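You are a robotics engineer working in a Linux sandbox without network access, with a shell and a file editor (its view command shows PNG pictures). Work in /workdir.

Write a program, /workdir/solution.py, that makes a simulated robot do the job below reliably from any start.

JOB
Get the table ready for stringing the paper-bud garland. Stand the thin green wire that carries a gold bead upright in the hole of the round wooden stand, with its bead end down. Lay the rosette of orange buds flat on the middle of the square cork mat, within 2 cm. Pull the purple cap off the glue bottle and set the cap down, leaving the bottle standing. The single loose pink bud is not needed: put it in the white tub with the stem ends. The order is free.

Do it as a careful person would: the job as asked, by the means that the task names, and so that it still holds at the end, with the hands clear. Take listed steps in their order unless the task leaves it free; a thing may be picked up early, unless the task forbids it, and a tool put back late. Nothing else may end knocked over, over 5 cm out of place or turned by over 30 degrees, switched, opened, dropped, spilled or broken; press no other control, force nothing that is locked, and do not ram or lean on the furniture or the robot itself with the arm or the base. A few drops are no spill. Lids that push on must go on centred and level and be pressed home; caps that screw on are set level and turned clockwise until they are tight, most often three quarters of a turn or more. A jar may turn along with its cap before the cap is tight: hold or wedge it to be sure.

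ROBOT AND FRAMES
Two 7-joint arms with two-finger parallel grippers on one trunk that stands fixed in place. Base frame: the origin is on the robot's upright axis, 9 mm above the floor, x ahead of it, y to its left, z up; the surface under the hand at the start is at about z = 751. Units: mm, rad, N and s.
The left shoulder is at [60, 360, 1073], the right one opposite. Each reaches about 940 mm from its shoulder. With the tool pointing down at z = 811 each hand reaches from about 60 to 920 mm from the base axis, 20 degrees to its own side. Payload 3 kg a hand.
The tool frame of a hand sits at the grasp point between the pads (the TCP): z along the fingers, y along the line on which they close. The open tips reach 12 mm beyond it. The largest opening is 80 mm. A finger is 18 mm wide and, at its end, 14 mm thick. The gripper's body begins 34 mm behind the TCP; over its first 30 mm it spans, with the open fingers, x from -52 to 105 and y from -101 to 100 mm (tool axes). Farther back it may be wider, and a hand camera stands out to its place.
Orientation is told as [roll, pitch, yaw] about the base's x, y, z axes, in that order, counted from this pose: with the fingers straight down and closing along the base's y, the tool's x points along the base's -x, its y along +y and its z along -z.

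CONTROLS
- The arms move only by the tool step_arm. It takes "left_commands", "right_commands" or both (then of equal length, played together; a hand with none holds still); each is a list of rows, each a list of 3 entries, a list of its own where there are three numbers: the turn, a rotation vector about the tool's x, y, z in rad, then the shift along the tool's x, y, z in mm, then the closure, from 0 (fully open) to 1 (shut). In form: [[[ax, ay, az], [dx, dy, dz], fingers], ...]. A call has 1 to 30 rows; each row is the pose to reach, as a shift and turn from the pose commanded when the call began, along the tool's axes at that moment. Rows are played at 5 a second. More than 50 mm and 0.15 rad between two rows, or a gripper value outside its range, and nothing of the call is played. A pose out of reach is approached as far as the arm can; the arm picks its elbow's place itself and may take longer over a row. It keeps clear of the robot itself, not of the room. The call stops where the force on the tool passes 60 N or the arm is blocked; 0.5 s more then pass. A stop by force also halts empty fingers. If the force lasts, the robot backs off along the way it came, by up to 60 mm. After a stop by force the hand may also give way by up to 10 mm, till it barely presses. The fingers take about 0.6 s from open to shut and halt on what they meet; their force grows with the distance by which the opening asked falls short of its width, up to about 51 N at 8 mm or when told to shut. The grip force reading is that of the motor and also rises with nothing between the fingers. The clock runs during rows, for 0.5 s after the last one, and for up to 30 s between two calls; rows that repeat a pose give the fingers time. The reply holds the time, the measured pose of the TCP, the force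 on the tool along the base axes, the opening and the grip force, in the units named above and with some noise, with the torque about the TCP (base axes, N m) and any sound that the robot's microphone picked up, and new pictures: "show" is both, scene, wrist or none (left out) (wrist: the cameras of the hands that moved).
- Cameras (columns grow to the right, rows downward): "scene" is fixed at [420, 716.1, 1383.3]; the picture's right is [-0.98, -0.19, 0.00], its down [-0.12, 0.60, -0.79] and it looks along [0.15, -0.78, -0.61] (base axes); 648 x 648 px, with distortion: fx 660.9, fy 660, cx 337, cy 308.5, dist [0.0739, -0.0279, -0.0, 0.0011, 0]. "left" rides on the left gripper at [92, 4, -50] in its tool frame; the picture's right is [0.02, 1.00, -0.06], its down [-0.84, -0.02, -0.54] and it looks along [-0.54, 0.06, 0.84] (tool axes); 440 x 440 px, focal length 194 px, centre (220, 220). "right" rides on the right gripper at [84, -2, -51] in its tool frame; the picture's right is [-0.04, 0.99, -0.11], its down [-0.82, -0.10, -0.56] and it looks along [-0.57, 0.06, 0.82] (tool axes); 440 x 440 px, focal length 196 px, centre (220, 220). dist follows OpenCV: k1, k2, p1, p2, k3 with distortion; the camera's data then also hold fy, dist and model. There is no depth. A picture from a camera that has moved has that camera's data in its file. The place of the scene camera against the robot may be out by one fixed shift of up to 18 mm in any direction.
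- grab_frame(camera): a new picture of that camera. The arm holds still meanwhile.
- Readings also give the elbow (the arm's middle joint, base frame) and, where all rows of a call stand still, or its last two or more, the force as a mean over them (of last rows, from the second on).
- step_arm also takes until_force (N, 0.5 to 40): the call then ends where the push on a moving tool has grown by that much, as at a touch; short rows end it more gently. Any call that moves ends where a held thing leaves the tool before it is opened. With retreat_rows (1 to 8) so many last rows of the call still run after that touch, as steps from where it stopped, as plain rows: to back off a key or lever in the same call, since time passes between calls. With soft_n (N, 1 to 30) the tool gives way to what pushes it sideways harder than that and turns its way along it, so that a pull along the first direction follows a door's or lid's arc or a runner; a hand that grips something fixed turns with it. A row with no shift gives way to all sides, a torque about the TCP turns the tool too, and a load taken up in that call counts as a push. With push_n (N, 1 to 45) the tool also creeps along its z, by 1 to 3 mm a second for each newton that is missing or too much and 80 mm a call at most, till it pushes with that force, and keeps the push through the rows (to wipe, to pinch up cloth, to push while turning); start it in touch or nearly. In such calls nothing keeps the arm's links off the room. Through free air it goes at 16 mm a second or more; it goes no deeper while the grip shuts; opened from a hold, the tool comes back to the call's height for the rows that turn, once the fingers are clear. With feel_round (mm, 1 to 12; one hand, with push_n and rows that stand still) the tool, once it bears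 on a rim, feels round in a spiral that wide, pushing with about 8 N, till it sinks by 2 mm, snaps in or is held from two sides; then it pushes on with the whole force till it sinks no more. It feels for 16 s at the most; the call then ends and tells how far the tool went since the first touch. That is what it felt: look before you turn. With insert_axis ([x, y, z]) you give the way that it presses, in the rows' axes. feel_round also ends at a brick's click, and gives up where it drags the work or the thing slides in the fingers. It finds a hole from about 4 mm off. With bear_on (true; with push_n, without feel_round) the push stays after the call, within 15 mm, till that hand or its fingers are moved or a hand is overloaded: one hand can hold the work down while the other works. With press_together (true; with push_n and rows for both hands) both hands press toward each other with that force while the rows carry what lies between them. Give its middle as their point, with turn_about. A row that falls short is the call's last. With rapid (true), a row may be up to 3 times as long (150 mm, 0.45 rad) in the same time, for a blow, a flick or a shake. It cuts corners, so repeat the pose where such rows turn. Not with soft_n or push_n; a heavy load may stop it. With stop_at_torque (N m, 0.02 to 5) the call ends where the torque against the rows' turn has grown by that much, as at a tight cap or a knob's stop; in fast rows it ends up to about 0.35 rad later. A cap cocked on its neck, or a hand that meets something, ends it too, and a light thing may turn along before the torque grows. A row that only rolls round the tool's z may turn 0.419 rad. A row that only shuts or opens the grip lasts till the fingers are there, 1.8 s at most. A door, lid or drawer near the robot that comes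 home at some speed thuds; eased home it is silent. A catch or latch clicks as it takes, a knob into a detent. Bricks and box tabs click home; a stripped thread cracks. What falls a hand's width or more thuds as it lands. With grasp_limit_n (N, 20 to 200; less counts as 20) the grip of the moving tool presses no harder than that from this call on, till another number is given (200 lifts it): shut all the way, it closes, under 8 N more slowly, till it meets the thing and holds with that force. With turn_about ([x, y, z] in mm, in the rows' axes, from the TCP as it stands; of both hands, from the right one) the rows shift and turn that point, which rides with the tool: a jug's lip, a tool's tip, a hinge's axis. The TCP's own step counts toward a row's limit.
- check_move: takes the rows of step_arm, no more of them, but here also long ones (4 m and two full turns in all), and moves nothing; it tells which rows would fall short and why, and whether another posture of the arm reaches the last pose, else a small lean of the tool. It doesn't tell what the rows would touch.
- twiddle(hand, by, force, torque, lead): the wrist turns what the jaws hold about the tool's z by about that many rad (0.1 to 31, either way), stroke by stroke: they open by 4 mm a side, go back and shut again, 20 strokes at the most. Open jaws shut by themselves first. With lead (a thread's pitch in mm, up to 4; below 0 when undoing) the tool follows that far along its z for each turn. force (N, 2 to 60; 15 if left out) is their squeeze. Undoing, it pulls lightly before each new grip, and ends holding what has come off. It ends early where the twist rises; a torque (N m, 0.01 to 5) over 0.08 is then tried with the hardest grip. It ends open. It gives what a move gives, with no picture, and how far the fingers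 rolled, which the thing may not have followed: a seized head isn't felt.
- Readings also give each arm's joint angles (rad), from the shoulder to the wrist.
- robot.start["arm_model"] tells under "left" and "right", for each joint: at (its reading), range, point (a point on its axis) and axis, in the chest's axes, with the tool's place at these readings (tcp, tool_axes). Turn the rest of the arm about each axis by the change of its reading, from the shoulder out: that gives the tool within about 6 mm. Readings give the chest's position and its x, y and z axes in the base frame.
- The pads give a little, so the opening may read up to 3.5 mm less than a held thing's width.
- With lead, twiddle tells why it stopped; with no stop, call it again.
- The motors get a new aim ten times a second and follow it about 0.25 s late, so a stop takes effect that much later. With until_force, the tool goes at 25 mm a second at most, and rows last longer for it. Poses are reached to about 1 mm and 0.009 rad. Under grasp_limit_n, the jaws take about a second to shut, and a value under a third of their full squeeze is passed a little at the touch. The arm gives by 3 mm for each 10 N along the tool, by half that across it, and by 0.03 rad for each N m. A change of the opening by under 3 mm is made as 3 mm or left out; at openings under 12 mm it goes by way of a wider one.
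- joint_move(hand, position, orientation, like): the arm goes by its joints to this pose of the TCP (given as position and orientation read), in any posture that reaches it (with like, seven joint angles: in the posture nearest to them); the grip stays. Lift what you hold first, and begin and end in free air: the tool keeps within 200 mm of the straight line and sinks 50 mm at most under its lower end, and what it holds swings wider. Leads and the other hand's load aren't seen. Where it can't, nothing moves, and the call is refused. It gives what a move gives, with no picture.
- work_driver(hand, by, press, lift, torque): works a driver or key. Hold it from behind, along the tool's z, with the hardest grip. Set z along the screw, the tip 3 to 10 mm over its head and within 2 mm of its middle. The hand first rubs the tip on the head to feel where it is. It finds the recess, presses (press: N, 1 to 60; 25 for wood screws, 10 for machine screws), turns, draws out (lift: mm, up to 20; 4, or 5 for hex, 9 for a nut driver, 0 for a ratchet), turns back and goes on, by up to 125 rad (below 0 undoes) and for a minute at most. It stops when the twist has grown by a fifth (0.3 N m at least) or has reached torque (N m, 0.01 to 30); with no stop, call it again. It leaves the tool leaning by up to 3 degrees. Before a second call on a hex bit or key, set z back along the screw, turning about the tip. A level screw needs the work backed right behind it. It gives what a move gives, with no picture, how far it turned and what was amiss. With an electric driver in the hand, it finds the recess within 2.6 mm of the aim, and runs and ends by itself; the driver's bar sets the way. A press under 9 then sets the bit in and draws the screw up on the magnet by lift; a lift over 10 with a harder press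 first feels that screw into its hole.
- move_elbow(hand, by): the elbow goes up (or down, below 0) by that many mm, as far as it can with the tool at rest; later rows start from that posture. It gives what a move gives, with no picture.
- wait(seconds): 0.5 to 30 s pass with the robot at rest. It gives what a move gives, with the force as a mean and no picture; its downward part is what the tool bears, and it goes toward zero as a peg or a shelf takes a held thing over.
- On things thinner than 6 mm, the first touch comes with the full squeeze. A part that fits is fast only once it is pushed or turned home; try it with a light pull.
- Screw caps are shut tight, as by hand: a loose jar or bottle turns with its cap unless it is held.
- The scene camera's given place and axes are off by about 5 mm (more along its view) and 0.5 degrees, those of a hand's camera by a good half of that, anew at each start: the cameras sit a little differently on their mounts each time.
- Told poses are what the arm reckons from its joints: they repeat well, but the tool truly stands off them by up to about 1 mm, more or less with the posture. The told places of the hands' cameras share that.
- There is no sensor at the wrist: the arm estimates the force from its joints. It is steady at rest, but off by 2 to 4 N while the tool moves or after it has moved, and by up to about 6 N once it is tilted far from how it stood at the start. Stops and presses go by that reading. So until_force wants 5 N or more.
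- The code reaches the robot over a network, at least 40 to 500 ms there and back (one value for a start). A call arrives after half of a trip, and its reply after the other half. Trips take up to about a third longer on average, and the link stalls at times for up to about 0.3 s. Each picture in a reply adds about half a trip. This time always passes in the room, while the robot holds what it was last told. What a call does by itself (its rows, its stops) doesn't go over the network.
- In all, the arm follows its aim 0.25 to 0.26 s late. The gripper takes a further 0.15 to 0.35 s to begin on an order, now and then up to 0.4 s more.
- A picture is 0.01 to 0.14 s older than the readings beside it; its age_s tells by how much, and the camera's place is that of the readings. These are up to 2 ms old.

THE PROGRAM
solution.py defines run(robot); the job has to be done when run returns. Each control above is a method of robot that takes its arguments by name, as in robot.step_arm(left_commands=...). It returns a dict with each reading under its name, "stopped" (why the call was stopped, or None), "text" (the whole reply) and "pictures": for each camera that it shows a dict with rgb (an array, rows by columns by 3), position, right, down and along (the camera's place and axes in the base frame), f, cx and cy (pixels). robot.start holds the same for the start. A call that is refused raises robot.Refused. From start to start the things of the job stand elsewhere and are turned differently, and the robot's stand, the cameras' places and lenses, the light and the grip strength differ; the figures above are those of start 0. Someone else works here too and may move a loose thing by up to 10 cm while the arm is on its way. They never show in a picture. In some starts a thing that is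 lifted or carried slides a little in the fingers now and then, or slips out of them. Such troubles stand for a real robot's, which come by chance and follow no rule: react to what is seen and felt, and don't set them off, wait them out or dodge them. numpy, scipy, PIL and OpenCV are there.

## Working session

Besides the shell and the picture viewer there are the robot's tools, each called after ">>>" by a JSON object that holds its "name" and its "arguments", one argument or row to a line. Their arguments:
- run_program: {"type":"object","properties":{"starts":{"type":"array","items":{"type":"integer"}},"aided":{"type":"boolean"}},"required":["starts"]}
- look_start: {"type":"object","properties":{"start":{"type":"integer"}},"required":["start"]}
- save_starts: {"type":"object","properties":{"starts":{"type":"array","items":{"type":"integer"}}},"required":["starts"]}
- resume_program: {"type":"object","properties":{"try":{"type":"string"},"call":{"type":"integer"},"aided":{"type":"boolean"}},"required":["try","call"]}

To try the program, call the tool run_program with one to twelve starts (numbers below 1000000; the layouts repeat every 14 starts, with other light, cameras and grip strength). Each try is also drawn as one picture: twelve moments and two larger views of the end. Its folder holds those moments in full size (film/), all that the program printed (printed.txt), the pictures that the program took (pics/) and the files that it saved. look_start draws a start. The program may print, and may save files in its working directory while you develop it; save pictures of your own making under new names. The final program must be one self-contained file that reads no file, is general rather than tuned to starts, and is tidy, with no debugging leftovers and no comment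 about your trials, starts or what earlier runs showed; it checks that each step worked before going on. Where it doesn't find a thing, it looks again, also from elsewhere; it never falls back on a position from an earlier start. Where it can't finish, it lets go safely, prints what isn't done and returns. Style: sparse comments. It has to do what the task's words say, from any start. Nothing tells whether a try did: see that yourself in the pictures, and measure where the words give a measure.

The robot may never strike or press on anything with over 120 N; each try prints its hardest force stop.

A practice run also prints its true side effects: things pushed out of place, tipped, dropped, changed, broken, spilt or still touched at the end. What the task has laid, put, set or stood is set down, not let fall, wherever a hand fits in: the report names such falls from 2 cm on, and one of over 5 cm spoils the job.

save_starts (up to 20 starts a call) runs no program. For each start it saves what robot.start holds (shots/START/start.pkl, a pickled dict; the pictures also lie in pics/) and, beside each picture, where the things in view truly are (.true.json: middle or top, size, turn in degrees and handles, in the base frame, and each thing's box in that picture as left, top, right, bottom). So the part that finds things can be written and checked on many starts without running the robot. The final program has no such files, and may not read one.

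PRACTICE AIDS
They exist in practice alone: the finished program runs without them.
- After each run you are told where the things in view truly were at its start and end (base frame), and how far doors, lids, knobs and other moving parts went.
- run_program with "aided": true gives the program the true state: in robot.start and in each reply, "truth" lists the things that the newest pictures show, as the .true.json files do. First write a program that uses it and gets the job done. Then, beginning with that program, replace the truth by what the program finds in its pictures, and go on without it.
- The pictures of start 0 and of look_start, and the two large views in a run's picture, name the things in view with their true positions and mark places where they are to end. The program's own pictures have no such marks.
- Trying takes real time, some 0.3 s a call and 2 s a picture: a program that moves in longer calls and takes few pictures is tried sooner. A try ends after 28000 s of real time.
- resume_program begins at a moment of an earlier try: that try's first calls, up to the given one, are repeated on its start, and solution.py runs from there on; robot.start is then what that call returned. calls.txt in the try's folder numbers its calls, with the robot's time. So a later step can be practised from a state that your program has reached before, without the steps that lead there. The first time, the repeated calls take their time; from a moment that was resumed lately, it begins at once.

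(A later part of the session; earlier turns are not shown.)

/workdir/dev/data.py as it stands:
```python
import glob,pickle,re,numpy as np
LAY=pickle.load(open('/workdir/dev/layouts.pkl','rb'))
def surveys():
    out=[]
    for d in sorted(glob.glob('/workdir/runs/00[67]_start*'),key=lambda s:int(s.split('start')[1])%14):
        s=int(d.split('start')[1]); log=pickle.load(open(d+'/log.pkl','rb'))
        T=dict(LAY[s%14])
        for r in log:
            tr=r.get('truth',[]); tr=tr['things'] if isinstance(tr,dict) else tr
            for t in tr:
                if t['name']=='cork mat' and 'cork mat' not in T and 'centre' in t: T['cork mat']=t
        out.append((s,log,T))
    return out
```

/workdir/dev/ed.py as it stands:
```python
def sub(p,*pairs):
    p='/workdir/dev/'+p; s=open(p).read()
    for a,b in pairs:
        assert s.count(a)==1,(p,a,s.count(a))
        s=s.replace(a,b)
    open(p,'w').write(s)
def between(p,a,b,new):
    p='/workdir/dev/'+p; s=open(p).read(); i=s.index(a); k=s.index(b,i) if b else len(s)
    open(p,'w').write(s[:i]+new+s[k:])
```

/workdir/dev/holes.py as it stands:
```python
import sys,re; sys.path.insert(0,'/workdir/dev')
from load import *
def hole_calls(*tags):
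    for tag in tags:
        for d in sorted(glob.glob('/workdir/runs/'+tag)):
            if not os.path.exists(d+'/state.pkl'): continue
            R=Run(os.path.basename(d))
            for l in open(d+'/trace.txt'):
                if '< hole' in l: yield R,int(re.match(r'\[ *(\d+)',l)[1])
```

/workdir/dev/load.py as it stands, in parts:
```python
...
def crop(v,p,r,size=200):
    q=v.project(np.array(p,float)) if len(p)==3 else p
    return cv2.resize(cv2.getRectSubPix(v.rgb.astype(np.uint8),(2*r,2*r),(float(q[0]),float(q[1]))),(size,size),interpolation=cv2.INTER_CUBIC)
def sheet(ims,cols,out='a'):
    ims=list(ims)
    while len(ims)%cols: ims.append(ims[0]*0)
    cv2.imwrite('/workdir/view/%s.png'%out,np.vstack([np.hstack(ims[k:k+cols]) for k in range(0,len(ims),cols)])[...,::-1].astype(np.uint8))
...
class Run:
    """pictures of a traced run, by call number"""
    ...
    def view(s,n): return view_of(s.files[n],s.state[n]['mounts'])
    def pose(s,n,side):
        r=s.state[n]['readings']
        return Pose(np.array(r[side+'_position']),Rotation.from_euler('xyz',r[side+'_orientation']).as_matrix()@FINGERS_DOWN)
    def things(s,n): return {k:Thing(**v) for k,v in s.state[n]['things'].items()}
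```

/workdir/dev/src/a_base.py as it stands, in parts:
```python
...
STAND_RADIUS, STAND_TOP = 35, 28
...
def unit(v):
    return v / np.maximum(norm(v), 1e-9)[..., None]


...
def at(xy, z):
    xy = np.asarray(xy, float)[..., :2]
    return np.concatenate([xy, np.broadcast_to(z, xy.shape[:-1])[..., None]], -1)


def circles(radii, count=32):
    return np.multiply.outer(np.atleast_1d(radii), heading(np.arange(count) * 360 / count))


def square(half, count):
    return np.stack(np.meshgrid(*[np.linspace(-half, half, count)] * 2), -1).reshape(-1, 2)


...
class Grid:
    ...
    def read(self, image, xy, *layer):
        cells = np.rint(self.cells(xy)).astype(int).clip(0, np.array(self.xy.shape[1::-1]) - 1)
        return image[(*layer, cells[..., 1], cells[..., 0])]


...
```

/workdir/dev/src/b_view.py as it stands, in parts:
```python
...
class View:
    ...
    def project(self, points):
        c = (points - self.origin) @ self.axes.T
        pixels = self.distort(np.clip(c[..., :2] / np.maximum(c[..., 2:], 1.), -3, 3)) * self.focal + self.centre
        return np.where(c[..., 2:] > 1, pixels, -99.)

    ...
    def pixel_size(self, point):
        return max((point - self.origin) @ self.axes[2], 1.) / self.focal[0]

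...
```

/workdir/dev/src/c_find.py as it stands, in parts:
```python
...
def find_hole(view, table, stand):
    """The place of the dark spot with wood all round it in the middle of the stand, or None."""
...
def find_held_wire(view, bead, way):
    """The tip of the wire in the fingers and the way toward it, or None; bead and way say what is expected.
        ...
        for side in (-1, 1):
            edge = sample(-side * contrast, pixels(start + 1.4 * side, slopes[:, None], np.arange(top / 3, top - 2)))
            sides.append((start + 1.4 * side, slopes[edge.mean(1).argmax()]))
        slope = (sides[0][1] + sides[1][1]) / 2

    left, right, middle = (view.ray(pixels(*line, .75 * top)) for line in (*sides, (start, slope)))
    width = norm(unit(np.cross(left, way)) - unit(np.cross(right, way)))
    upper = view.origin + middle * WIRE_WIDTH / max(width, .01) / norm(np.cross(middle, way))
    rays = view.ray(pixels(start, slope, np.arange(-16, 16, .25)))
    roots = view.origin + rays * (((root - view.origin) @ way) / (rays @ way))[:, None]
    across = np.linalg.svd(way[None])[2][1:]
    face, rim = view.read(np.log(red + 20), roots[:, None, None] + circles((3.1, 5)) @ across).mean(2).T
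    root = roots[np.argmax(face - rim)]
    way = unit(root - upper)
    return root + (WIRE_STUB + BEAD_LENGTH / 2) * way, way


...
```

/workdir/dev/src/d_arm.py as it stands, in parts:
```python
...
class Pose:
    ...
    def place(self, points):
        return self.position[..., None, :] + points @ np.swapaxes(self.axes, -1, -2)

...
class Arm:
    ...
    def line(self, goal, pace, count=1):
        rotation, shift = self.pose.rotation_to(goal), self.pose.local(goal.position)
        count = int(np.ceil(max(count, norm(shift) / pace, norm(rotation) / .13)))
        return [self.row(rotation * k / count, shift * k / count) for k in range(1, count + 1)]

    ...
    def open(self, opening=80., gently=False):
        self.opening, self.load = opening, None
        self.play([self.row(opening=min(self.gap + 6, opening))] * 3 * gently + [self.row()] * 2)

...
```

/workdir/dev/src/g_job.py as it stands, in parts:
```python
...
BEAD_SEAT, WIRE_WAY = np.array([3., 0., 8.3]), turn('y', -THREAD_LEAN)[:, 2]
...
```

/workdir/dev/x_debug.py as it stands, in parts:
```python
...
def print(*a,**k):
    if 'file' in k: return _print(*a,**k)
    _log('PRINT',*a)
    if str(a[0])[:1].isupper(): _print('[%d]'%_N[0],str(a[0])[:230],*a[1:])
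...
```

```bash
cd /workdir && ls dev && cat dev/x_debug.py && cat dev/mk.py dev/ed.py dev/load.py && cat dev/ev_held.py && ls runs | tail -30 && df -h . | tail -1
```

```text
crop.py
data.py
e_ros.py
ed.py
ev1.py
ev2.py
ev_all.py
ev_cap.py
ev_check.py
ev_flat.py
ev_held.py
ev_stand.py
fake.py
gmap.py
grounds.pkl
holes.py
kin.py
layouts.pkl
lib0.py
lib1.py
lint.py
load.py
mk.py
mkres.py
mont.py
moves.py
offline.py
pecks.py
pics.py
ros_w.py
src
sum.py
t1.py
t2.py
t3.py
tab.py
tab2.py
tr.sh
why.py
x_cap.py
x_debug.py
x_draw.py
x_e.py
x_geo.py
x_reach.py
x_survey.py
x_thr.py
x_wire.py
import time as _time, pickle as _pickle, traceback as _tb
np.set_printoptions(precision=1, suppress=True, linewidth=200)
_LOG=open('trace.txt','w',buffering=1); _N=[0]; _T0=_time.time(); _JOB=[]; _PICS={}
def _log(*a): print('[%3d %5.0f]'%(_N[0],_time.time()-_T0),*a,file=_LOG)
_print=print
def print(*a,**k):
    if 'file' in k: return _print(*a,**k)
    _log('PRINT',*a)
    if str(a[0])[:1].isupper(): _print('[%d]'%_N[0],str(a[0])[:230],*a[1:])
_NAMES={'cork mat':'mat','white tub':'tub','wire stand':'stand','glue bottle':'bottle','dyed paper bud':'bud','garland wire':'wire','glue cap':'cap'}
class _Robot:
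    def __init__(s,r): s.r=r; s.start=r.start; s.Refused=r.Refused; s.truth={}
    def note(s,rep):
        T=rep.get('truth') or []; T=T['things'] if isinstance(T,dict) else T
        for t in T:
            if t['name'] in _NAMES and 'centre' in t and 'size' in t:
                k=_NAMES[t['name']]; v=(t['centre'],t['yaw'],t['tilt'])
                if s.truth.get(k)!=v:
                    held=''
                    for a in (_JOB[0].arms if _JOB else []):
                        if a.load and a.load.kind==k and a.side+'_position' in rep:
                            P=Pose(np.array(rep[a.side+'_position']),Rotation.from_euler('xyz',rep[a.side+'_orientation']).as_matrix()@FINGERS_DOWN)
                            held='inhand %s'%P.local(np.array(v[0]))
                    _log('   truth',k,*v,held); s.truth[k]=v
    def __getattr__(s,name):
        def call(**k):
            _N[0]+=1; rep=getattr(s.r,name)(**k)
            if name=='step_arm':
                for h in('left','right'):
                    if h+'_commands' in k:
                        heard=[l for l in rep['text'].splitlines() if 'heard' in l]
                        _log(h[0],len(k[h+'_commands']),{a:b for a,b in k.items() if 'commands' not in a} or '',np.array(rep[h+'_position']),'gap',rep[h+'_finger_gap'],rep[h+'_grasp_force'],'F',np.array(rep[h+'_contact_force']),'q',np.array(rep[h+'_joint angles']),'TOUCH' if 'as much as was' in (rep['stopped'] or '') else (rep['stopped'] or ''),*heard)
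            else:
                _log(name,k)
                if _JOB: 
                    j=_JOB[0]; _PICS[_N[0]]=dict(placed=set(j.placed),mounts=dict(j.scene.mounts),table=j.table,things={a:replace(b,view=None).__dict__ for a,b in j.things.items()},readings={a:b for a,b in j.link.readings.items() if a not in('pictures','truth','text')},truth=dict(s.truth))
            s.note(rep)
            if name!='step_arm' and _N[0] in _PICS: _PICS[_N[0]]['truth']=dict(s.truth)
            return rep
        return call
def _trace(cls,names,show=lambda r:''):
    for n in names:
        def wrap(f,n=n):
            def g(self,*a,**k):
                t=_time.time(); _a=[x.side if isinstance(x,Arm) else x for x in a if isinstance(x,(str,Arm))]
                if show is None: _log('>>',n,*_a)
                r=f(self,*a,**k)
                if show: _log('  <',n,*_a,show(r),'(%.1fs)'%(_time.time()-t))
                return r
            return g
        setattr(cls,n,wrap(getattr(cls,n)))
_trace(Job,['transfer','uncap','stand_wire','return_bottle','carry_bottle','recover','survey','pull_cap','fetch_cap','move_bottle_aside','draw_stand_nearer'],None)
_trace(Job,[n for n in dir(Job) if n.endswith('_plan')],lambda p:p and (p.arm.side,round(float(p.cost),1),p.option,p.starts[0].round(1).tolist()))
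_trace(Job,['touch_down','holds'],lambda r:r if r is None else round(float(r),1))
_trace(Scene,['locate'],lambda t:t and (t.xy.round(1).tolist(),round(float(t.yaw),1),t.base,round(float(t.score),2))+('lying',)*t.lying)
_GROUNDS={}; _gi=Ground.__init__
def _ground_init(self,*a):
    import zlib
    _gi(self,*a); _GROUNDS[_N[0]]=zlib.compress(_pickle.dumps(self.__dict__),1)
Ground.__init__=_ground_init
_fh=find_hole
def find_hole(*a):
    r=_fh(*a); _log('  < hole',r); return r
def run(robot):
    r=_Robot(robot); r.note(robot.start); j=Job(r); _JOB.append(j)
    try: j.do()
    finally:
        _log('table',j.table,j.scene.mounts); _pickle.dump(_PICS,open('state.pkl','wb')); _pickle.dump(_GROUNDS,open('ground.pkl','wb'))
import sys,glob
src=''.join(open(f).read() for f in sorted(glob.glob('/workdir/dev/src/*.py')))
for t in sys.argv[1:]:
    if t!='final': src+='\n\n'+open('/workdir/dev/'+t+'.py').read()
open('/workdir/solution.py','w').write(src)
print(len(src.splitlines()),'lines')
def sub(p,*pairs):
    p='/workdir/dev/'+p; s=open(p).read()
    for a,b in pairs:
        assert s.count(a)==1,(p,a,s.count(a))
        s=s.replace(a,b)
    open(p,'w').write(s)
def between(p,a,b,new):
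    p='/workdir/dev/'+p; s=open(p).read(); i=s.index(a); k=s.index(b,i) if b else len(s)
    open(p,'w').write(s[:i]+new+s[k:])
import sys,glob,types; sys.path.insert(0,'/workdir/dev')
from data import *
def build():
    return ''.join(open(f).read() for f in sorted(glob.glob('/workdir/dev/src/*.py')))
_m=types.ModuleType('sol'); sys.modules['sol']=_m
exec(compile(build(),'/workdir/solution.py','exec'),_m.__dict__)
globals().update({k:v for k,v in _m.__dict__.items() if not k.startswith('__')})
sol=_m
import json,os
np.set_printoptions(precision=2,suppress=True,linewidth=170)
def picture(path):
    d=json.load(open(path[:-4]+'.json')); d['rgb']=cv2.imread(path)[...,::-1].copy(); return d
def view_of(path,mounts=None):
    side='left' if 'left' in os.path.basename(path) else 'right'
    v=View(picture(path),side,np.zeros(6) if mounts is None else np.array(mounts[side])); v.name=os.path.basename(path)[:-4]; return v
def run_dir(tag): return sorted(glob.glob('/workdir/runs/'+tag))[0]
def views_of(tag,mounts=None):
    return [view_of(f,mounts) for f in sorted(glob.glob(run_dir(tag)+'/pics/*.png')) if 'scene' not in f and '/000_' not in f]
def crop(v,p,r,size=200):
    q=v.project(np.array(p,float)) if len(p)==3 else p
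    return cv2.resize(cv2.getRectSubPix(v.rgb.astype(np.uint8),(2*r,2*r),(float(q[0]),float(q[1]))),(size,size),interpolation=cv2.INTER_CUBIC)
def sheet(ims,cols,out='a'):
    ims=list(ims)
    while len(ims)%cols: ims.append(ims[0]*0)
    cv2.imwrite('/workdir/view/%s.png'%out,np.vstack([np.hstack(ims[k:k+cols]) for k in range(0,len(ims),cols)])[...,::-1].astype(np.uint8))
import pickle as _pk
class Run:
    """pictures of a traced run, by call number"""
    def __init__(s,tag):
        s.dir=run_dir(tag); s.state=_pk.load(open(s.dir+'/state.pkl','rb'))
        files=sorted(f for f in glob.glob(s.dir+'/pics/*.png') if '/000_' not in f)
        s.files=dict(zip(sorted(s.state),files))
    def view(s,n): return view_of(s.files[n],s.state[n]['mounts'])
    def pose(s,n,side):
        r=s.state[n]['readings']
        return Pose(np.array(r[side+'_position']),Rotation.from_euler('xyz',r[side+'_orientation']).as_matrix()@FINGERS_DOWN)
    def things(s,n): return {k:Thing(**v) for k,v in s.state[n]['things'].items()}
import sys,time; sys.path.insert(0,'/workdir/dev')
from holes import *
for R,n0 in hole_calls(*sys.argv[1:]):
  for n in [k for k in R.files if k<=n0][-2:]:
    v=R.view(n); P=R.pose(n,v.side); bead=P.place(BEAD_SEAT[None])[0]; way=P.axes@WIRE_WAY; T=R.state[n]['truth']
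    t=time.time(); f=find_held_wire(v,bead,way); t=time.time()-t
    if f is None: print(R.dir[-10:],n,None); continue
    tip,w=f; A=np.array([unit(at(P.axes[:,2],0.)),P.axes[:,1]]); mid=tip-70*w
    h=find_hole(v,R.state[n]['table'],R.things(n)['stand']) if n==n0 else None
    print(R.dir[-10:],n,'tilt',np.degrees(A@-w).round(1),'true',T['wire'][2],'tip-nominal',(A@(tip-bead-26*way)).round(1),'mid err',(A@(mid-T['wire'][0])).round(1),'hole err',h is not None and (A[:,:2]@(h-T['stand'][0][:2])).round(1),'%.2f'%t)
040_start4
040_start46
041_start10
042_start10
042_start28
042_start30
042_start38
042_start46
042_start60
043_start28
043_start30
043_start46
044_start14
044_start16
044_start22
044_start23
044_start32
045_start7
046_start101
046_start102
046_start103
046_start104
046_start105
046_start106
046_start107
046_start108
046_start109
046_start110
046_start111
046_start113
/dev/vda        252G  3.0G   79G   4% /
```

```bash
cd /workdir && cat dev/holes.py dev/pecks.py && python dev/ev_held.py '046*' 2>&1 | cut -c1-170 | awk 'NR%2==0'
```

```text
import sys,re; sys.path.insert(0,'/workdir/dev')
from load import *
def hole_calls(*tags):
    for tag in tags:
        for d in sorted(glob.glob('/workdir/runs/'+tag)):
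            if not os.path.exists(d+'/state.pkl'): continue
            R=Run(os.path.basename(d))
            for l in open(d+'/trace.txt'):
                if '< hole' in l: yield R,int(re.match(r'\[ *(\d+)',l)[1])
import re,sys,glob,numpy as np
np.set_printoptions(precision=1,suppress=True)
for tag in sys.argv[1:]:
  for d in sorted(glob.glob('/workdir/runs/'+tag)):
    on=False; stand=wire=None; out=[]
    for l in open(d+'/trace.txt'):
        if m:=re.search(r'truth stand (\[.*?\])',l): stand=np.array(eval(m[1]))
        if m:=re.search(r'truth wire (\[.*?\]) \S+ (\d+)',l): wire=np.array(eval(m[1])); tilt=int(m[2])
        if '< hole' in l: on=True
        if '>>' in l: on=False
        if on and (m:=re.search(r"until_force': \d+\} \[(.*?)\]",l)):
            p=np.array(m[1].split(),float); out.append('%s t%d z%.0f'%((wire-stand)[:2].astype(int),tilt,p[2]-stand[2]-14-26))
    print(d[-12:],' | '.join(out))
6_start101 125 tilt [0.1 0.2] true 1 tip-nominal [-0.  -0.3] mid err [-0.2 -0.1] hole err [ 0.8 -0.9] 0.02
6_start102 167 tilt [-0.1  0.1] true 1 tip-nominal [-0.1 -0.1] mid err [-0.2  0.4] hole err [ 0.6 -0.5] 0.02
6_start103 126 tilt [-0.1 -0.1] true 0 tip-nominal [0.2 0.5] mid err [-0.3  0.2] hole err [1.3 1.1] 0.01
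6_start103 131 tilt [ 0.1 -0.1] true 1 tip-nominal [-0.   0.6] mid err [0.4 0.8] hole err [0.4 1.2] 0.03
6_start103 136 tilt [ 0.6 -0.1] true 1 tip-nominal [-0.1  0.5] mid err [-0.2  0.3] hole err [0.6 0.7] 0.01
6_start103 141 tilt [ 0.2 -0.1] true 1 tip-nominal [0.  0.4] mid err [-0.5  0.4] hole err [1.1 1.1] 0.01
6_start103 146 tilt [ 0.2 -0.1] true 1 tip-nominal [0.  0.6] mid err [0.5 0.7] hole err [1.3 0.3] 0.01
6_start104 290 tilt [ 0.1 -0.3] true 1 tip-nominal [-0.3  0.8] mid err [-1.3 -0.3] hole err [-1.4 -0. ] 0.02
6_start105 141 tilt [-0.9  0.1] true 0 tip-nominal [-0.8  0.3] mid err [-2.2  1.3] hole err [-1.6  1.2] 0.02
6_start105 146 tilt [-0.7  0.1] true 0 tip-nominal [-0.8  0.4] mid err [-1.5  1.5] hole err [-1.4  1. ] 0.02
6_start105 152 tilt [-0.6  0.1] true 0 tip-nominal [-0.6  0.5] mid err [-1.4  1.2] hole err [-1.3  0.8] 0.03
6_start105 157 tilt [-0.7  0.1] true 0 tip-nominal [-0.6  0.5] mid err [-1.7  0.9] hole err [-1.2  0.9] 0.01
6_start105 163 tilt [-0.6  0.2] true 0 tip-nominal [-0.6  0.5] mid err [-1.5  1.5] hole err [-1.5  0.5] 0.01
6_start105 170 tilt [-0.5  0.2] true 0 tip-nominal [-0.7  0.4] mid err [-1.8  1.7] hole err [-1.3  0.5] 0.01
6_start106 128 tilt [-0.7 -0.2] true 0 tip-nominal [1.2 0.6] mid err [0.3 1.3] hole err [1. 1.] 0.01
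6_start107 151 tilt [4.9 0.2] true 6 tip-nominal [-1.  0.] mid err [0.6 1.5] hole err [0.7 0.5] 0.01
6_start108 126 tilt [-1.  -0.2] true 1 tip-nominal [0.7 1. ] mid err [-0.8  0.5] hole err [0.5 0.2] 0.02
6_start108 134 tilt [1.8 0.2] true 4 tip-nominal [-0.3  0.9] mid err [-1.1  0.8] hole err [ 0.3 -0.2] 0.02
6_start108 142 tilt [1.8 0.2] true 3 tip-nominal [-0.2  1.2] mid err [-1.4  0.7] hole err [-0.2  0.3] 0.01
6_start108 150 tilt [2.3 0.4] true 4 tip-nominal [-0.5  1.5] mid err [-1.9  0.7] hole err [-0.8  0.2] 0.01
6_start108 156 tilt [2.3 0.4] true 4 tip-nominal [0.4 1. ] mid err [-1.8  0.7] hole err [-0.6 -0.1] 0.02
6_start108 162 tilt [2.1 0.3] true 4 tip-nominal [0.4 0.8] mid err [-1.2  0.9] hole err [-0.3 -0.5] 0.01
6_start109 217 tilt [ 3.4 -0. ] true 4 tip-nominal [-0.7  0.4] mid err [-0.6  0.3] hole err [ 0.2 -1. ] 0.01
6_start109 223 tilt [3.2 0. ] true 4 tip-nominal [-0.3  0.3] mid err [0.3 0. ] hole err [ 0.5 -1.2] 0.02
6_start109 228 tilt [ 3.2 -0. ] true 4 tip-nominal [-0.6  0.4] mid err [-0.1  0.1] hole err [-0.2 -0.6] 0.01
6_start109 235 tilt [ 3.1 -0. ] true 4 tip-nominal [-0.2  0.4] mid err [-0.6 -0.2] hole err [-0.2 -0.6] 0.01
6_start109 243 tilt [3.2 0. ] true 4 tip-nominal [-0.3  0.2] mid err [-0.5  0.2] hole err [-0.3 -1. ] 0.01
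6_start109 251 tilt [3. 0.] true 4 tip-nominal [-0.1  0.3] mid err [-0.8  0.4] hole err [-0.3 -0.6] 0.01
6_start110 252 tilt [ 3.9 -0.7] true 5 tip-nominal [-0.3  0.1] mid err [-0.7 -0.2] hole err [ 0.6 -0.9] 0.01
6_start111 144 tilt [ 6.  -0.8] true 1 tip-nominal [-9.3  2.5] mid err [-3.   1.9] hole err [1.3 1.8] 0.01
6_start111 149 tilt [ 6.2 -0.8] true 1 tip-nominal [-10.2   2.7] mid err [-3.3  2.4] hole err [1.9 2.2] 0.01
6_start111 156 tilt [ 6.2 -0.9] true 1 tip-nominal [-10.2   2.7] mid err [-3.2  2. ] hole err [1.  2.2] 0.01
6_start111 161 tilt [ 5.7 -0.9] true 1 tip-nominal [-10.2   2.9] mid err [-2.7  2.2] hole err [1.8 2.6] 0.01
6_start111 166 tilt [ 6.4 -0.9] true 1 tip-nominal [-10.6   2.7] mid err [-3.5  2.2] hole err [0.7 1.5] 0.01
6_start111 171 tilt [ 6.1 -0.9] true 1 tip-nominal [-9.8  2.6] mid err [-2.4  2.3] hole err [0.9 2.3] 0.01
6_start111 176 tilt [ 6.  -0.9] true 1 tip-nominal [-9.7  2.7] mid err [-3.1  2.6] hole err [1.5 1.8] 0.01
6_start111 182 tilt [ 5.9 -0.9] true 1 tip-nominal [-9.4  2.6] mid err [-3.   2.8] hole err [1.7 1.9] 0.01
6_start111 189 tilt [ 5.2 -0.9] true 1 tip-nominal [-9.2  2.4] mid err [-2.6  2.4] hole err [0.9 1.5] 0.01
6_start111 197 tilt [ 5.7 -0.9] true 1 tip-nominal [-9.2  2.6] mid err [-3.1  1.7] hole err [1.1 1.9] 0.02
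6_start111 202 tilt [ 1.9 -0.6] true 1 tip-nominal [-1.2  2. ] mid err [0.4 1.9] hole err [1.3 1.1] 0.01
6_start111 208 tilt [ 5.8 -0.9] true 1 tip-nominal [-9.3  2.5] mid err [-2.5  2.4] hole err [1.5 1.5] 0.01
6_start111 214 tilt [ 6.9 -1. ] true 1 tip-nominal [-10.8   2.4] mid err [-3.3  2.1] hole err [1.1 1.3] 0.01
6_start111 222 tilt [ 5.4 -0.9] true 1 tip-nominal [-9.2  2.9] mid err [-2.9  2.2] hole err [1.4 1.9] 0.01
6_start111 227 tilt [ 6.8 -1. ] true 1 tip-nominal [-10.8   2.6] mid err [-3.2  1.8] hole err [1.3 2. ] 0.01
6_start111 232 tilt [ 6.9 -1. ] true 1 tip-nominal [-10.9   2.9] mid err [-2.6  2.2] hole err [2.1 1.6] 0.01
6_start111 240 tilt [ 6.9 -0.9] true 1 tip-nominal [-10.9   2.5] mid err [-3.6  1.9] hole err [1.3 1.1] 0.01
6_start111 248 tilt [ 6.7 -1. ] true 1 tip-nominal [-10.8   3.1] mid err [-2.9  2.4] hole err [1.2 1.6] 0.01
6_start111 256 tilt [ 6.7 -1.1] true 1 tip-nominal [-10.5   2.7] mid err [-3.3  2.4] hole err [1.5 1.8] 0.02
6_start111 292 tilt [ 3.8 -0.5] true 1 tip-nominal [-9.7  2.1] mid err [-3.9  1. ] hole err [ 0.8 -0.8] 0.01
6_start111 297 tilt [-0.   0.5] true 1 tip-nominal [-1.5  0. ] mid err [-0.8 -0.5] hole err [ 0.8 -0.5] 0.02
6_start111 302 tilt [-0.1  0.4] true 1 tip-nominal [-1.  0.] mid err [-0.6  0.2] hole err [-0.  -0.8] 0.02
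6_start111 310 tilt [0.1 0.4] true 1 tip-nominal [-1.4  0.3] mid err [-0.4  0.4] hole err [0.6 0.2] 0.01
6_start111 315 tilt [-0.3  0.4] true 1 tip-nominal [-0.6 -0. ] mid err [-0.8  0.2] hole err [ 0.4 -0.2] 0.01
6_start113 240 tilt [-1.3 -0.1] true 0 tip-nominal [ 0.4 -0.1] mid err [-1.1 -0.4] hole err [-0.6 -1.9] 0.02
```

```bash
cd /workdir && cat > /tmp/a.py <<'E'
import sys; sys.path.insert(0,'/workdir/dev')
from load import *
ims=[]
for tag,n in (('046_start111',144),('046_start111',292),('046_start111',297),('046_start103',126),('046_start108',134),('046_start109',223),('046_start105',141),('046_start110',252)):
    R=Run(tag); v=R.view(n); P=R.pose(n,v.side); bead=P.place(BEAD_SEAT[None])[0]; way=P.axes@WIRE_WAY
    root=bead-4.5*way; q=v.project(root)
    im=crop(v,q,36,360).astype(float); im=(255*(im/255)**.6).astype(np.uint8)
    tip,w=find_held_wire(v,bead,way); r=v.project(tip-30.5*w)
    cv2.circle(im,(180,180),2,(255,0,0),-1); cv2.circle(im,tuple(np.rint(180+5*(r-q)).astype(int).tolist()),2,(255,255,0),-1)
    cv2.putText(im,tag[-3:]+' %d'%n,(4,16),0,.5,(255,255,255)); ims.append(im); print(v.pixel_size(root))
sheet(ims,4)
E
python /tmp/a.py
```

```text
0.467031531041717
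0.5062951042403928
0.5049011148598506
0.5930154694656288
0.43077233009983207
0.4583362320758147
0.5014497081645184
0.5105748298756394
```

View /workdir/view/a.png

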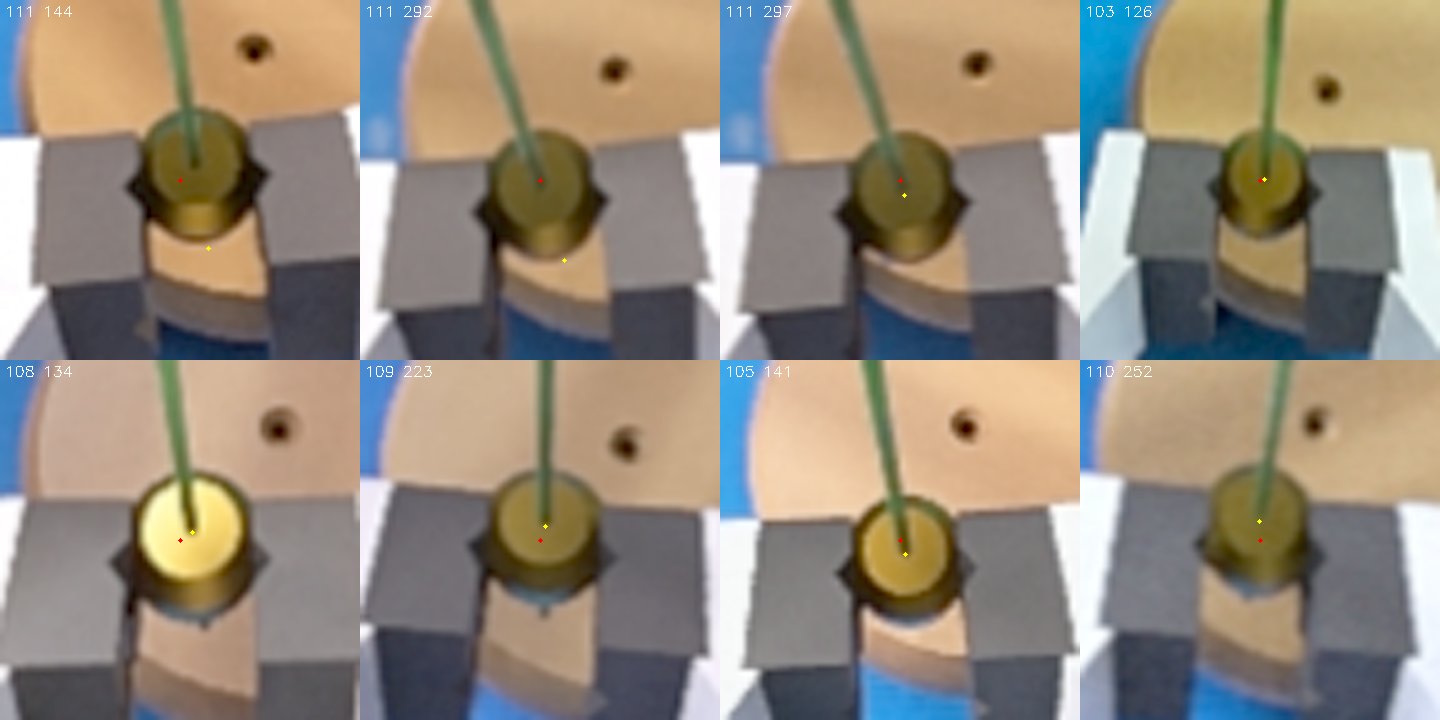

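```bash
cd /workdir && cat > /tmp/e.py <<'E'
import sys; sys.path.insert(0,'/workdir/dev')
from ed import *
sub('src/c_find.py',
("np.arange(-16, 16, .25)))\n    roots","np.arange(-11, 11, .25)))\n    roots"),
("""    across = np.linalg.svd(way[None])[2][1:]
    face, rim = view.read(np.log(red + 20), roots[:, None, None] + circles((3.1, 5)) @ across).mean(2).T
    root = roots[np.argmax(face - rim)]
""","""    ahead = unit(roots[-1] - roots[0])
    rings = roots[:, None] + (circles((3.1, 5, 6.6)) @ [ahead, np.cross(way, ahead)])[:, None]
    face, rim, beyond = view.read(np.log(red + 20), rings)
    root = roots[np.argmax(np.percentile(face - rim, 35, axis=1) + .3 * (beyond - rim)[:, np.arange(-4, 5)].mean(1))]
"""))
E
python dev/ev_held.py '03[4-9]*' '04*' > /tmp/old.txt 2>&1; python /tmp/e.py; python dev/ev_held.py '03[4-9]*' '04*' > /tmp/new.txt 2>&1
cat > /tmp/s.py <<'E'
import re,sys,numpy as np
np.set_printoptions(precision=2,suppress=True)
for f in sys.argv[1:]:
    rows=[];none=0
    for l in open(f):
        m=re.findall(r'\[([^\]]*)\]',l)
        if len(m)<4: none+='None' in l; continue
        rows.append(np.concatenate([np.array(x.split(),float) for x in m]))
        if f.endswith('new.txt') and np.hypot(*rows[-1][2:4])>2.2: print(l.strip())
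    r=np.array(rows); print(f,len(r),none,'tip-nom',r[:,2:4].mean(0),r[:,2:4].std(0),'mid-hole',np.median(r[:,4:6]-r[:,6:8],0),(r[:,4:6]-r[:,6:8]).std(0))
E
python /tmp/s.py /tmp/old.txt /tmp/new.txt
```

```text
/tmp/old.txt 79 0 tip-nom [-2.54  0.82] [4.26 1.15] mid-hole [-0.8  0.4] [1.68 0.58]
6_start111 222 tilt [ 1.1 -0.6] true 1 tip-nominal [-0.4  2.2] mid err [0.6 1.9] hole err [1.4 1.9] 0.02
6_start111 248 tilt [ 1.5 -0.6] true 1 tip-nominal [-0.1  2.2] mid err [1.4 2.1] hole err [1.2 1.6] 0.01
/tmp/new.txt 79 0 tip-nom [-0.13  0.62] [0.5  0.88] mid-hole [-0.6  0.4] [0.49 0.57]
```

```bash
cd /workdir && cat > dev/ev_peck.py <<'E'
import sys,re; sys.path.insert(0,'/workdir/dev')
from holes import *
import matplotlib
matplotlib.use('Agg')
import matplotlib.pyplot as plt
pts=[]
for R,n in hole_calls(*sys.argv[1:]):
    if n not in R.files: continue
    v=R.view(n); P=R.pose(n,v.side); bead=P.place(BEAD_SEAT[None])[0]; way=P.axes@WIRE_WAY
    f=find_held_wire(v,bead,way); h=find_hole(v,R.state[n]['table'],R.things(n)['stand'])
    if f is None or h is None: continue
    for l in open(R.dir+'/trace.txt'):
        m=re.match(r'\[ *(\d+)',l)
        if m and int(m[1])>n and (k:=re.search(r"until_force': \d+\} \[(.*?)\]",l)):
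            p=np.array(k[1].split(),float); break
    A=np.array([unit(at(P.axes[:,2],0.)),P.axes[:,1]])[:,:2]
    d=A@(f[0][:2]+(p-P.position)[:2]-h); depth=R.state[n]['table']+28-(f[0][2]+p[2]-P.position[2])
    pts.append((*d,depth>7,R.dir[-12:],v.side)); 
fig,ax=plt.subplots(figsize=(8,8))
for x,y,ok,name,side in pts:
    if np.hypot(x,y)<3: ax.plot(x,y,'go' if ok else 'rx'); ax.text(x,y,name.split('start')[1]+side[0],fontsize=7)
ax.grid(); ax.set_aspect(1); plt.savefig('/workdir/view/a.png',dpi=90)
E
python dev/ev_peck.py '03[4-9]*' '04*' 2>&1 | tail -3
```

```text
  File "/workdir/dev/ev_peck.py", line 3, in <module>
    import matplotlib
ModuleNotFoundError: No module named 'matplotlib'
```

```bash
cd /workdir && python - <<'E'
import sys; sys.path.insert(0,'/workdir/dev')
from ed import *
sub('ev_peck.py',("import matplotlib\nmatplotlib.use('Agg')\nimport matplotlib.pyplot as plt\n",""))
between('ev_peck.py','fig,ax',None,"""im=np.full((800,800,3),255,np.uint8)
for k in range(-3,4): cv2.line(im,(400+130*k,0),(400+130*k,800),(200,200,200)); cv2.line(im,(0,400+130*k),(800,400+130*k),(200,200,200))
for x,y,ok,name,side in pts:
    q=(int(400+130*x),int(400-130*y)); c=(0,160,0) if ok else (0,0,255)
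    cv2.circle(im,q,4,c,-1); cv2.putText(im,name.split('start')[1]+side[0],(q[0]+4,q[1]-2),0,.4,c)
cv2.imwrite('/workdir/view/a.png',im)
""")
E
python dev/ev_peck.py '03[4-9]*' '04*' 2>&1 | tail -3
```

```text
(no output)
```

View /workdir/view/a.png

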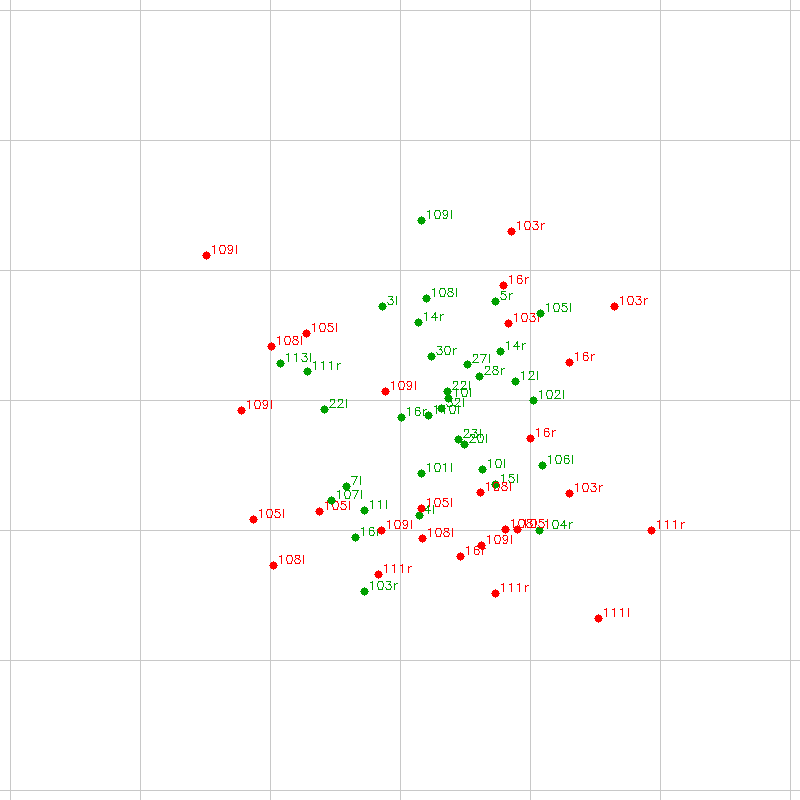

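```bash
cd /workdir && cat dev/ev_stand.py dev/ev_check.py; cat > /tmp/a.py <<'E'
import sys; sys.path.insert(0,'/workdir/dev')
from load import *
R=Run('046_start111'); v=R.view(322); st=R.things(322)['stand']; t=R.state[322]['table']
slopes = at(square(.16, 65), 1.)
lines = at(st.xy, t + STAND_TOP) + slopes[:, None, None] * np.linspace(76, 108, 32).reshape(4, -1, 1)
s=v.read(v.green, lines).mean(2); k=s.min(1).argmax(); print(s[k],slopes[k]); print(v.read(v.rgb,lines[k]).mean(1)); print(v.project(lines[k]).mean(1))
im=v.rgb.astype(np.uint8).copy()
for q in v.project(lines[k]).reshape(-1,2)[::4]: cv2.circle(im,tuple(np.rint(q).astype(int).tolist()),1,(255,0,0))
sheet([cv2.resize(x,(660,660)) for x in (im,np.repeat(v.green[...,None]*255,3,2))],2)
E
python /tmp/a.py
```

```text
import sys,re; sys.path.insert(0,'/workdir/dev')
from load import *
ims=[]
for tag in sys.argv[1:]:
  for d in sorted(glob.glob('/workdir/runs/'+tag+'*')):
    if not os.path.exists(d+'/state.pkl'): continue
    R=Run(os.path.basename(d)); L=open(d+'/trace.txt').read().splitlines()
    ns=sorted(R.state)
    for n in ns:
        st=R.state[n]; 
        if 'stand' not in st['things'] or n not in R.files: continue
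        v=R.view(n); P=R.pose(n,v.side); stand=R.things(n)['stand']
        gap=st['readings'][v.side+'_finger_gap']
        if P.axes[2,2]>-.6 and 25<gap<36 and norm(P.position[:2]-stand.xy)<70:
            pts=at(stand.xy,st['table']+28)+np.outer([0,24,50,80,108],UP)
            slopes = at(square(.16, 65), 1.)
            lines = at(stand.xy, st['table'] + STAND_TOP) + slopes[:, None, None] * np.linspace(76, 108, 32).reshape(4, -1, 1)
            g=v.read(v.green, lines).mean(2); 
            print(os.path.basename(d),n,st['truth'].get('wire'),shows_wire_standing(v,st['table'],stand),v.project(pts)[:,1].round(),g[g.sum(1).argmax()])
            ims.append(cv2.resize(v.rgb,(330,330)))
sheet(ims[:12],4)
"""ev_check.py KIND [runs..]: the finder on every single picture in which the program looked for that kind"""
import sys,re; sys.path.insert(0,'/workdir/dev')
from load import *
def cases(kind,tags):
    for tag in tags:
        for d in sorted(glob.glob('/workdir/runs/'+tag+'*')):
            if not os.path.exists(d+'/state.pkl') or not glob.glob(d+'/pics/*png'): continue
            R=Run(os.path.basename(d))
            for l in open(d+'/trace.txt'):
                m=re.match(r'\[ *(\d+) +\d+\] +< locate '+kind,l)
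                if m and int(m[1]) in R.state: yield os.path.basename(d),R,int(m[1])
if __name__=='__main__':
    out=[]
    for name,R,n in cases('bottle',['03','04']):
        st=R.state[n]; v=R.view(n); K=R.things(n)
        if 'bottle' not in st.get('truth',{}): continue
        T=np.array(st['truth']['bottle'][0][:2]); f=sorted(find_bottle(v,st['table'],K),key=lambda s:-s.score)
        out.append((f[0].score if f else -1,norm(f[0].xy-T) if f else -1,name,n,crop(v,at(T,st['table']+70),80,160)))
    out.sort(key=lambda o:o[0]); s,e=np.array([o[:2] for o in out]).T
    print(len(out),'score pct',np.percentile(s,[0,3,10,25,50]),'err pct',np.percentile(e[s>.45],[50,90,97,100]))
    print(*['%.2f/%.0f %s:%d'%o[:4] for o in out[:14]],sep=', '); sheet([o[4] for o in out[:14]],7)
[0.55 0.54 1.   1.  ] [ 0.07 -0.02  1.  ]
[[56.32 63.95 57.62]
 [50.51 57.92 52.07]
 [30.94 54.86 34.38]
 [26.35 48.12 28.38]]
[[201.51 150.41]
 [198.09 131.55]
 [193.97 108.77]
 [188.88  80.68]]
```

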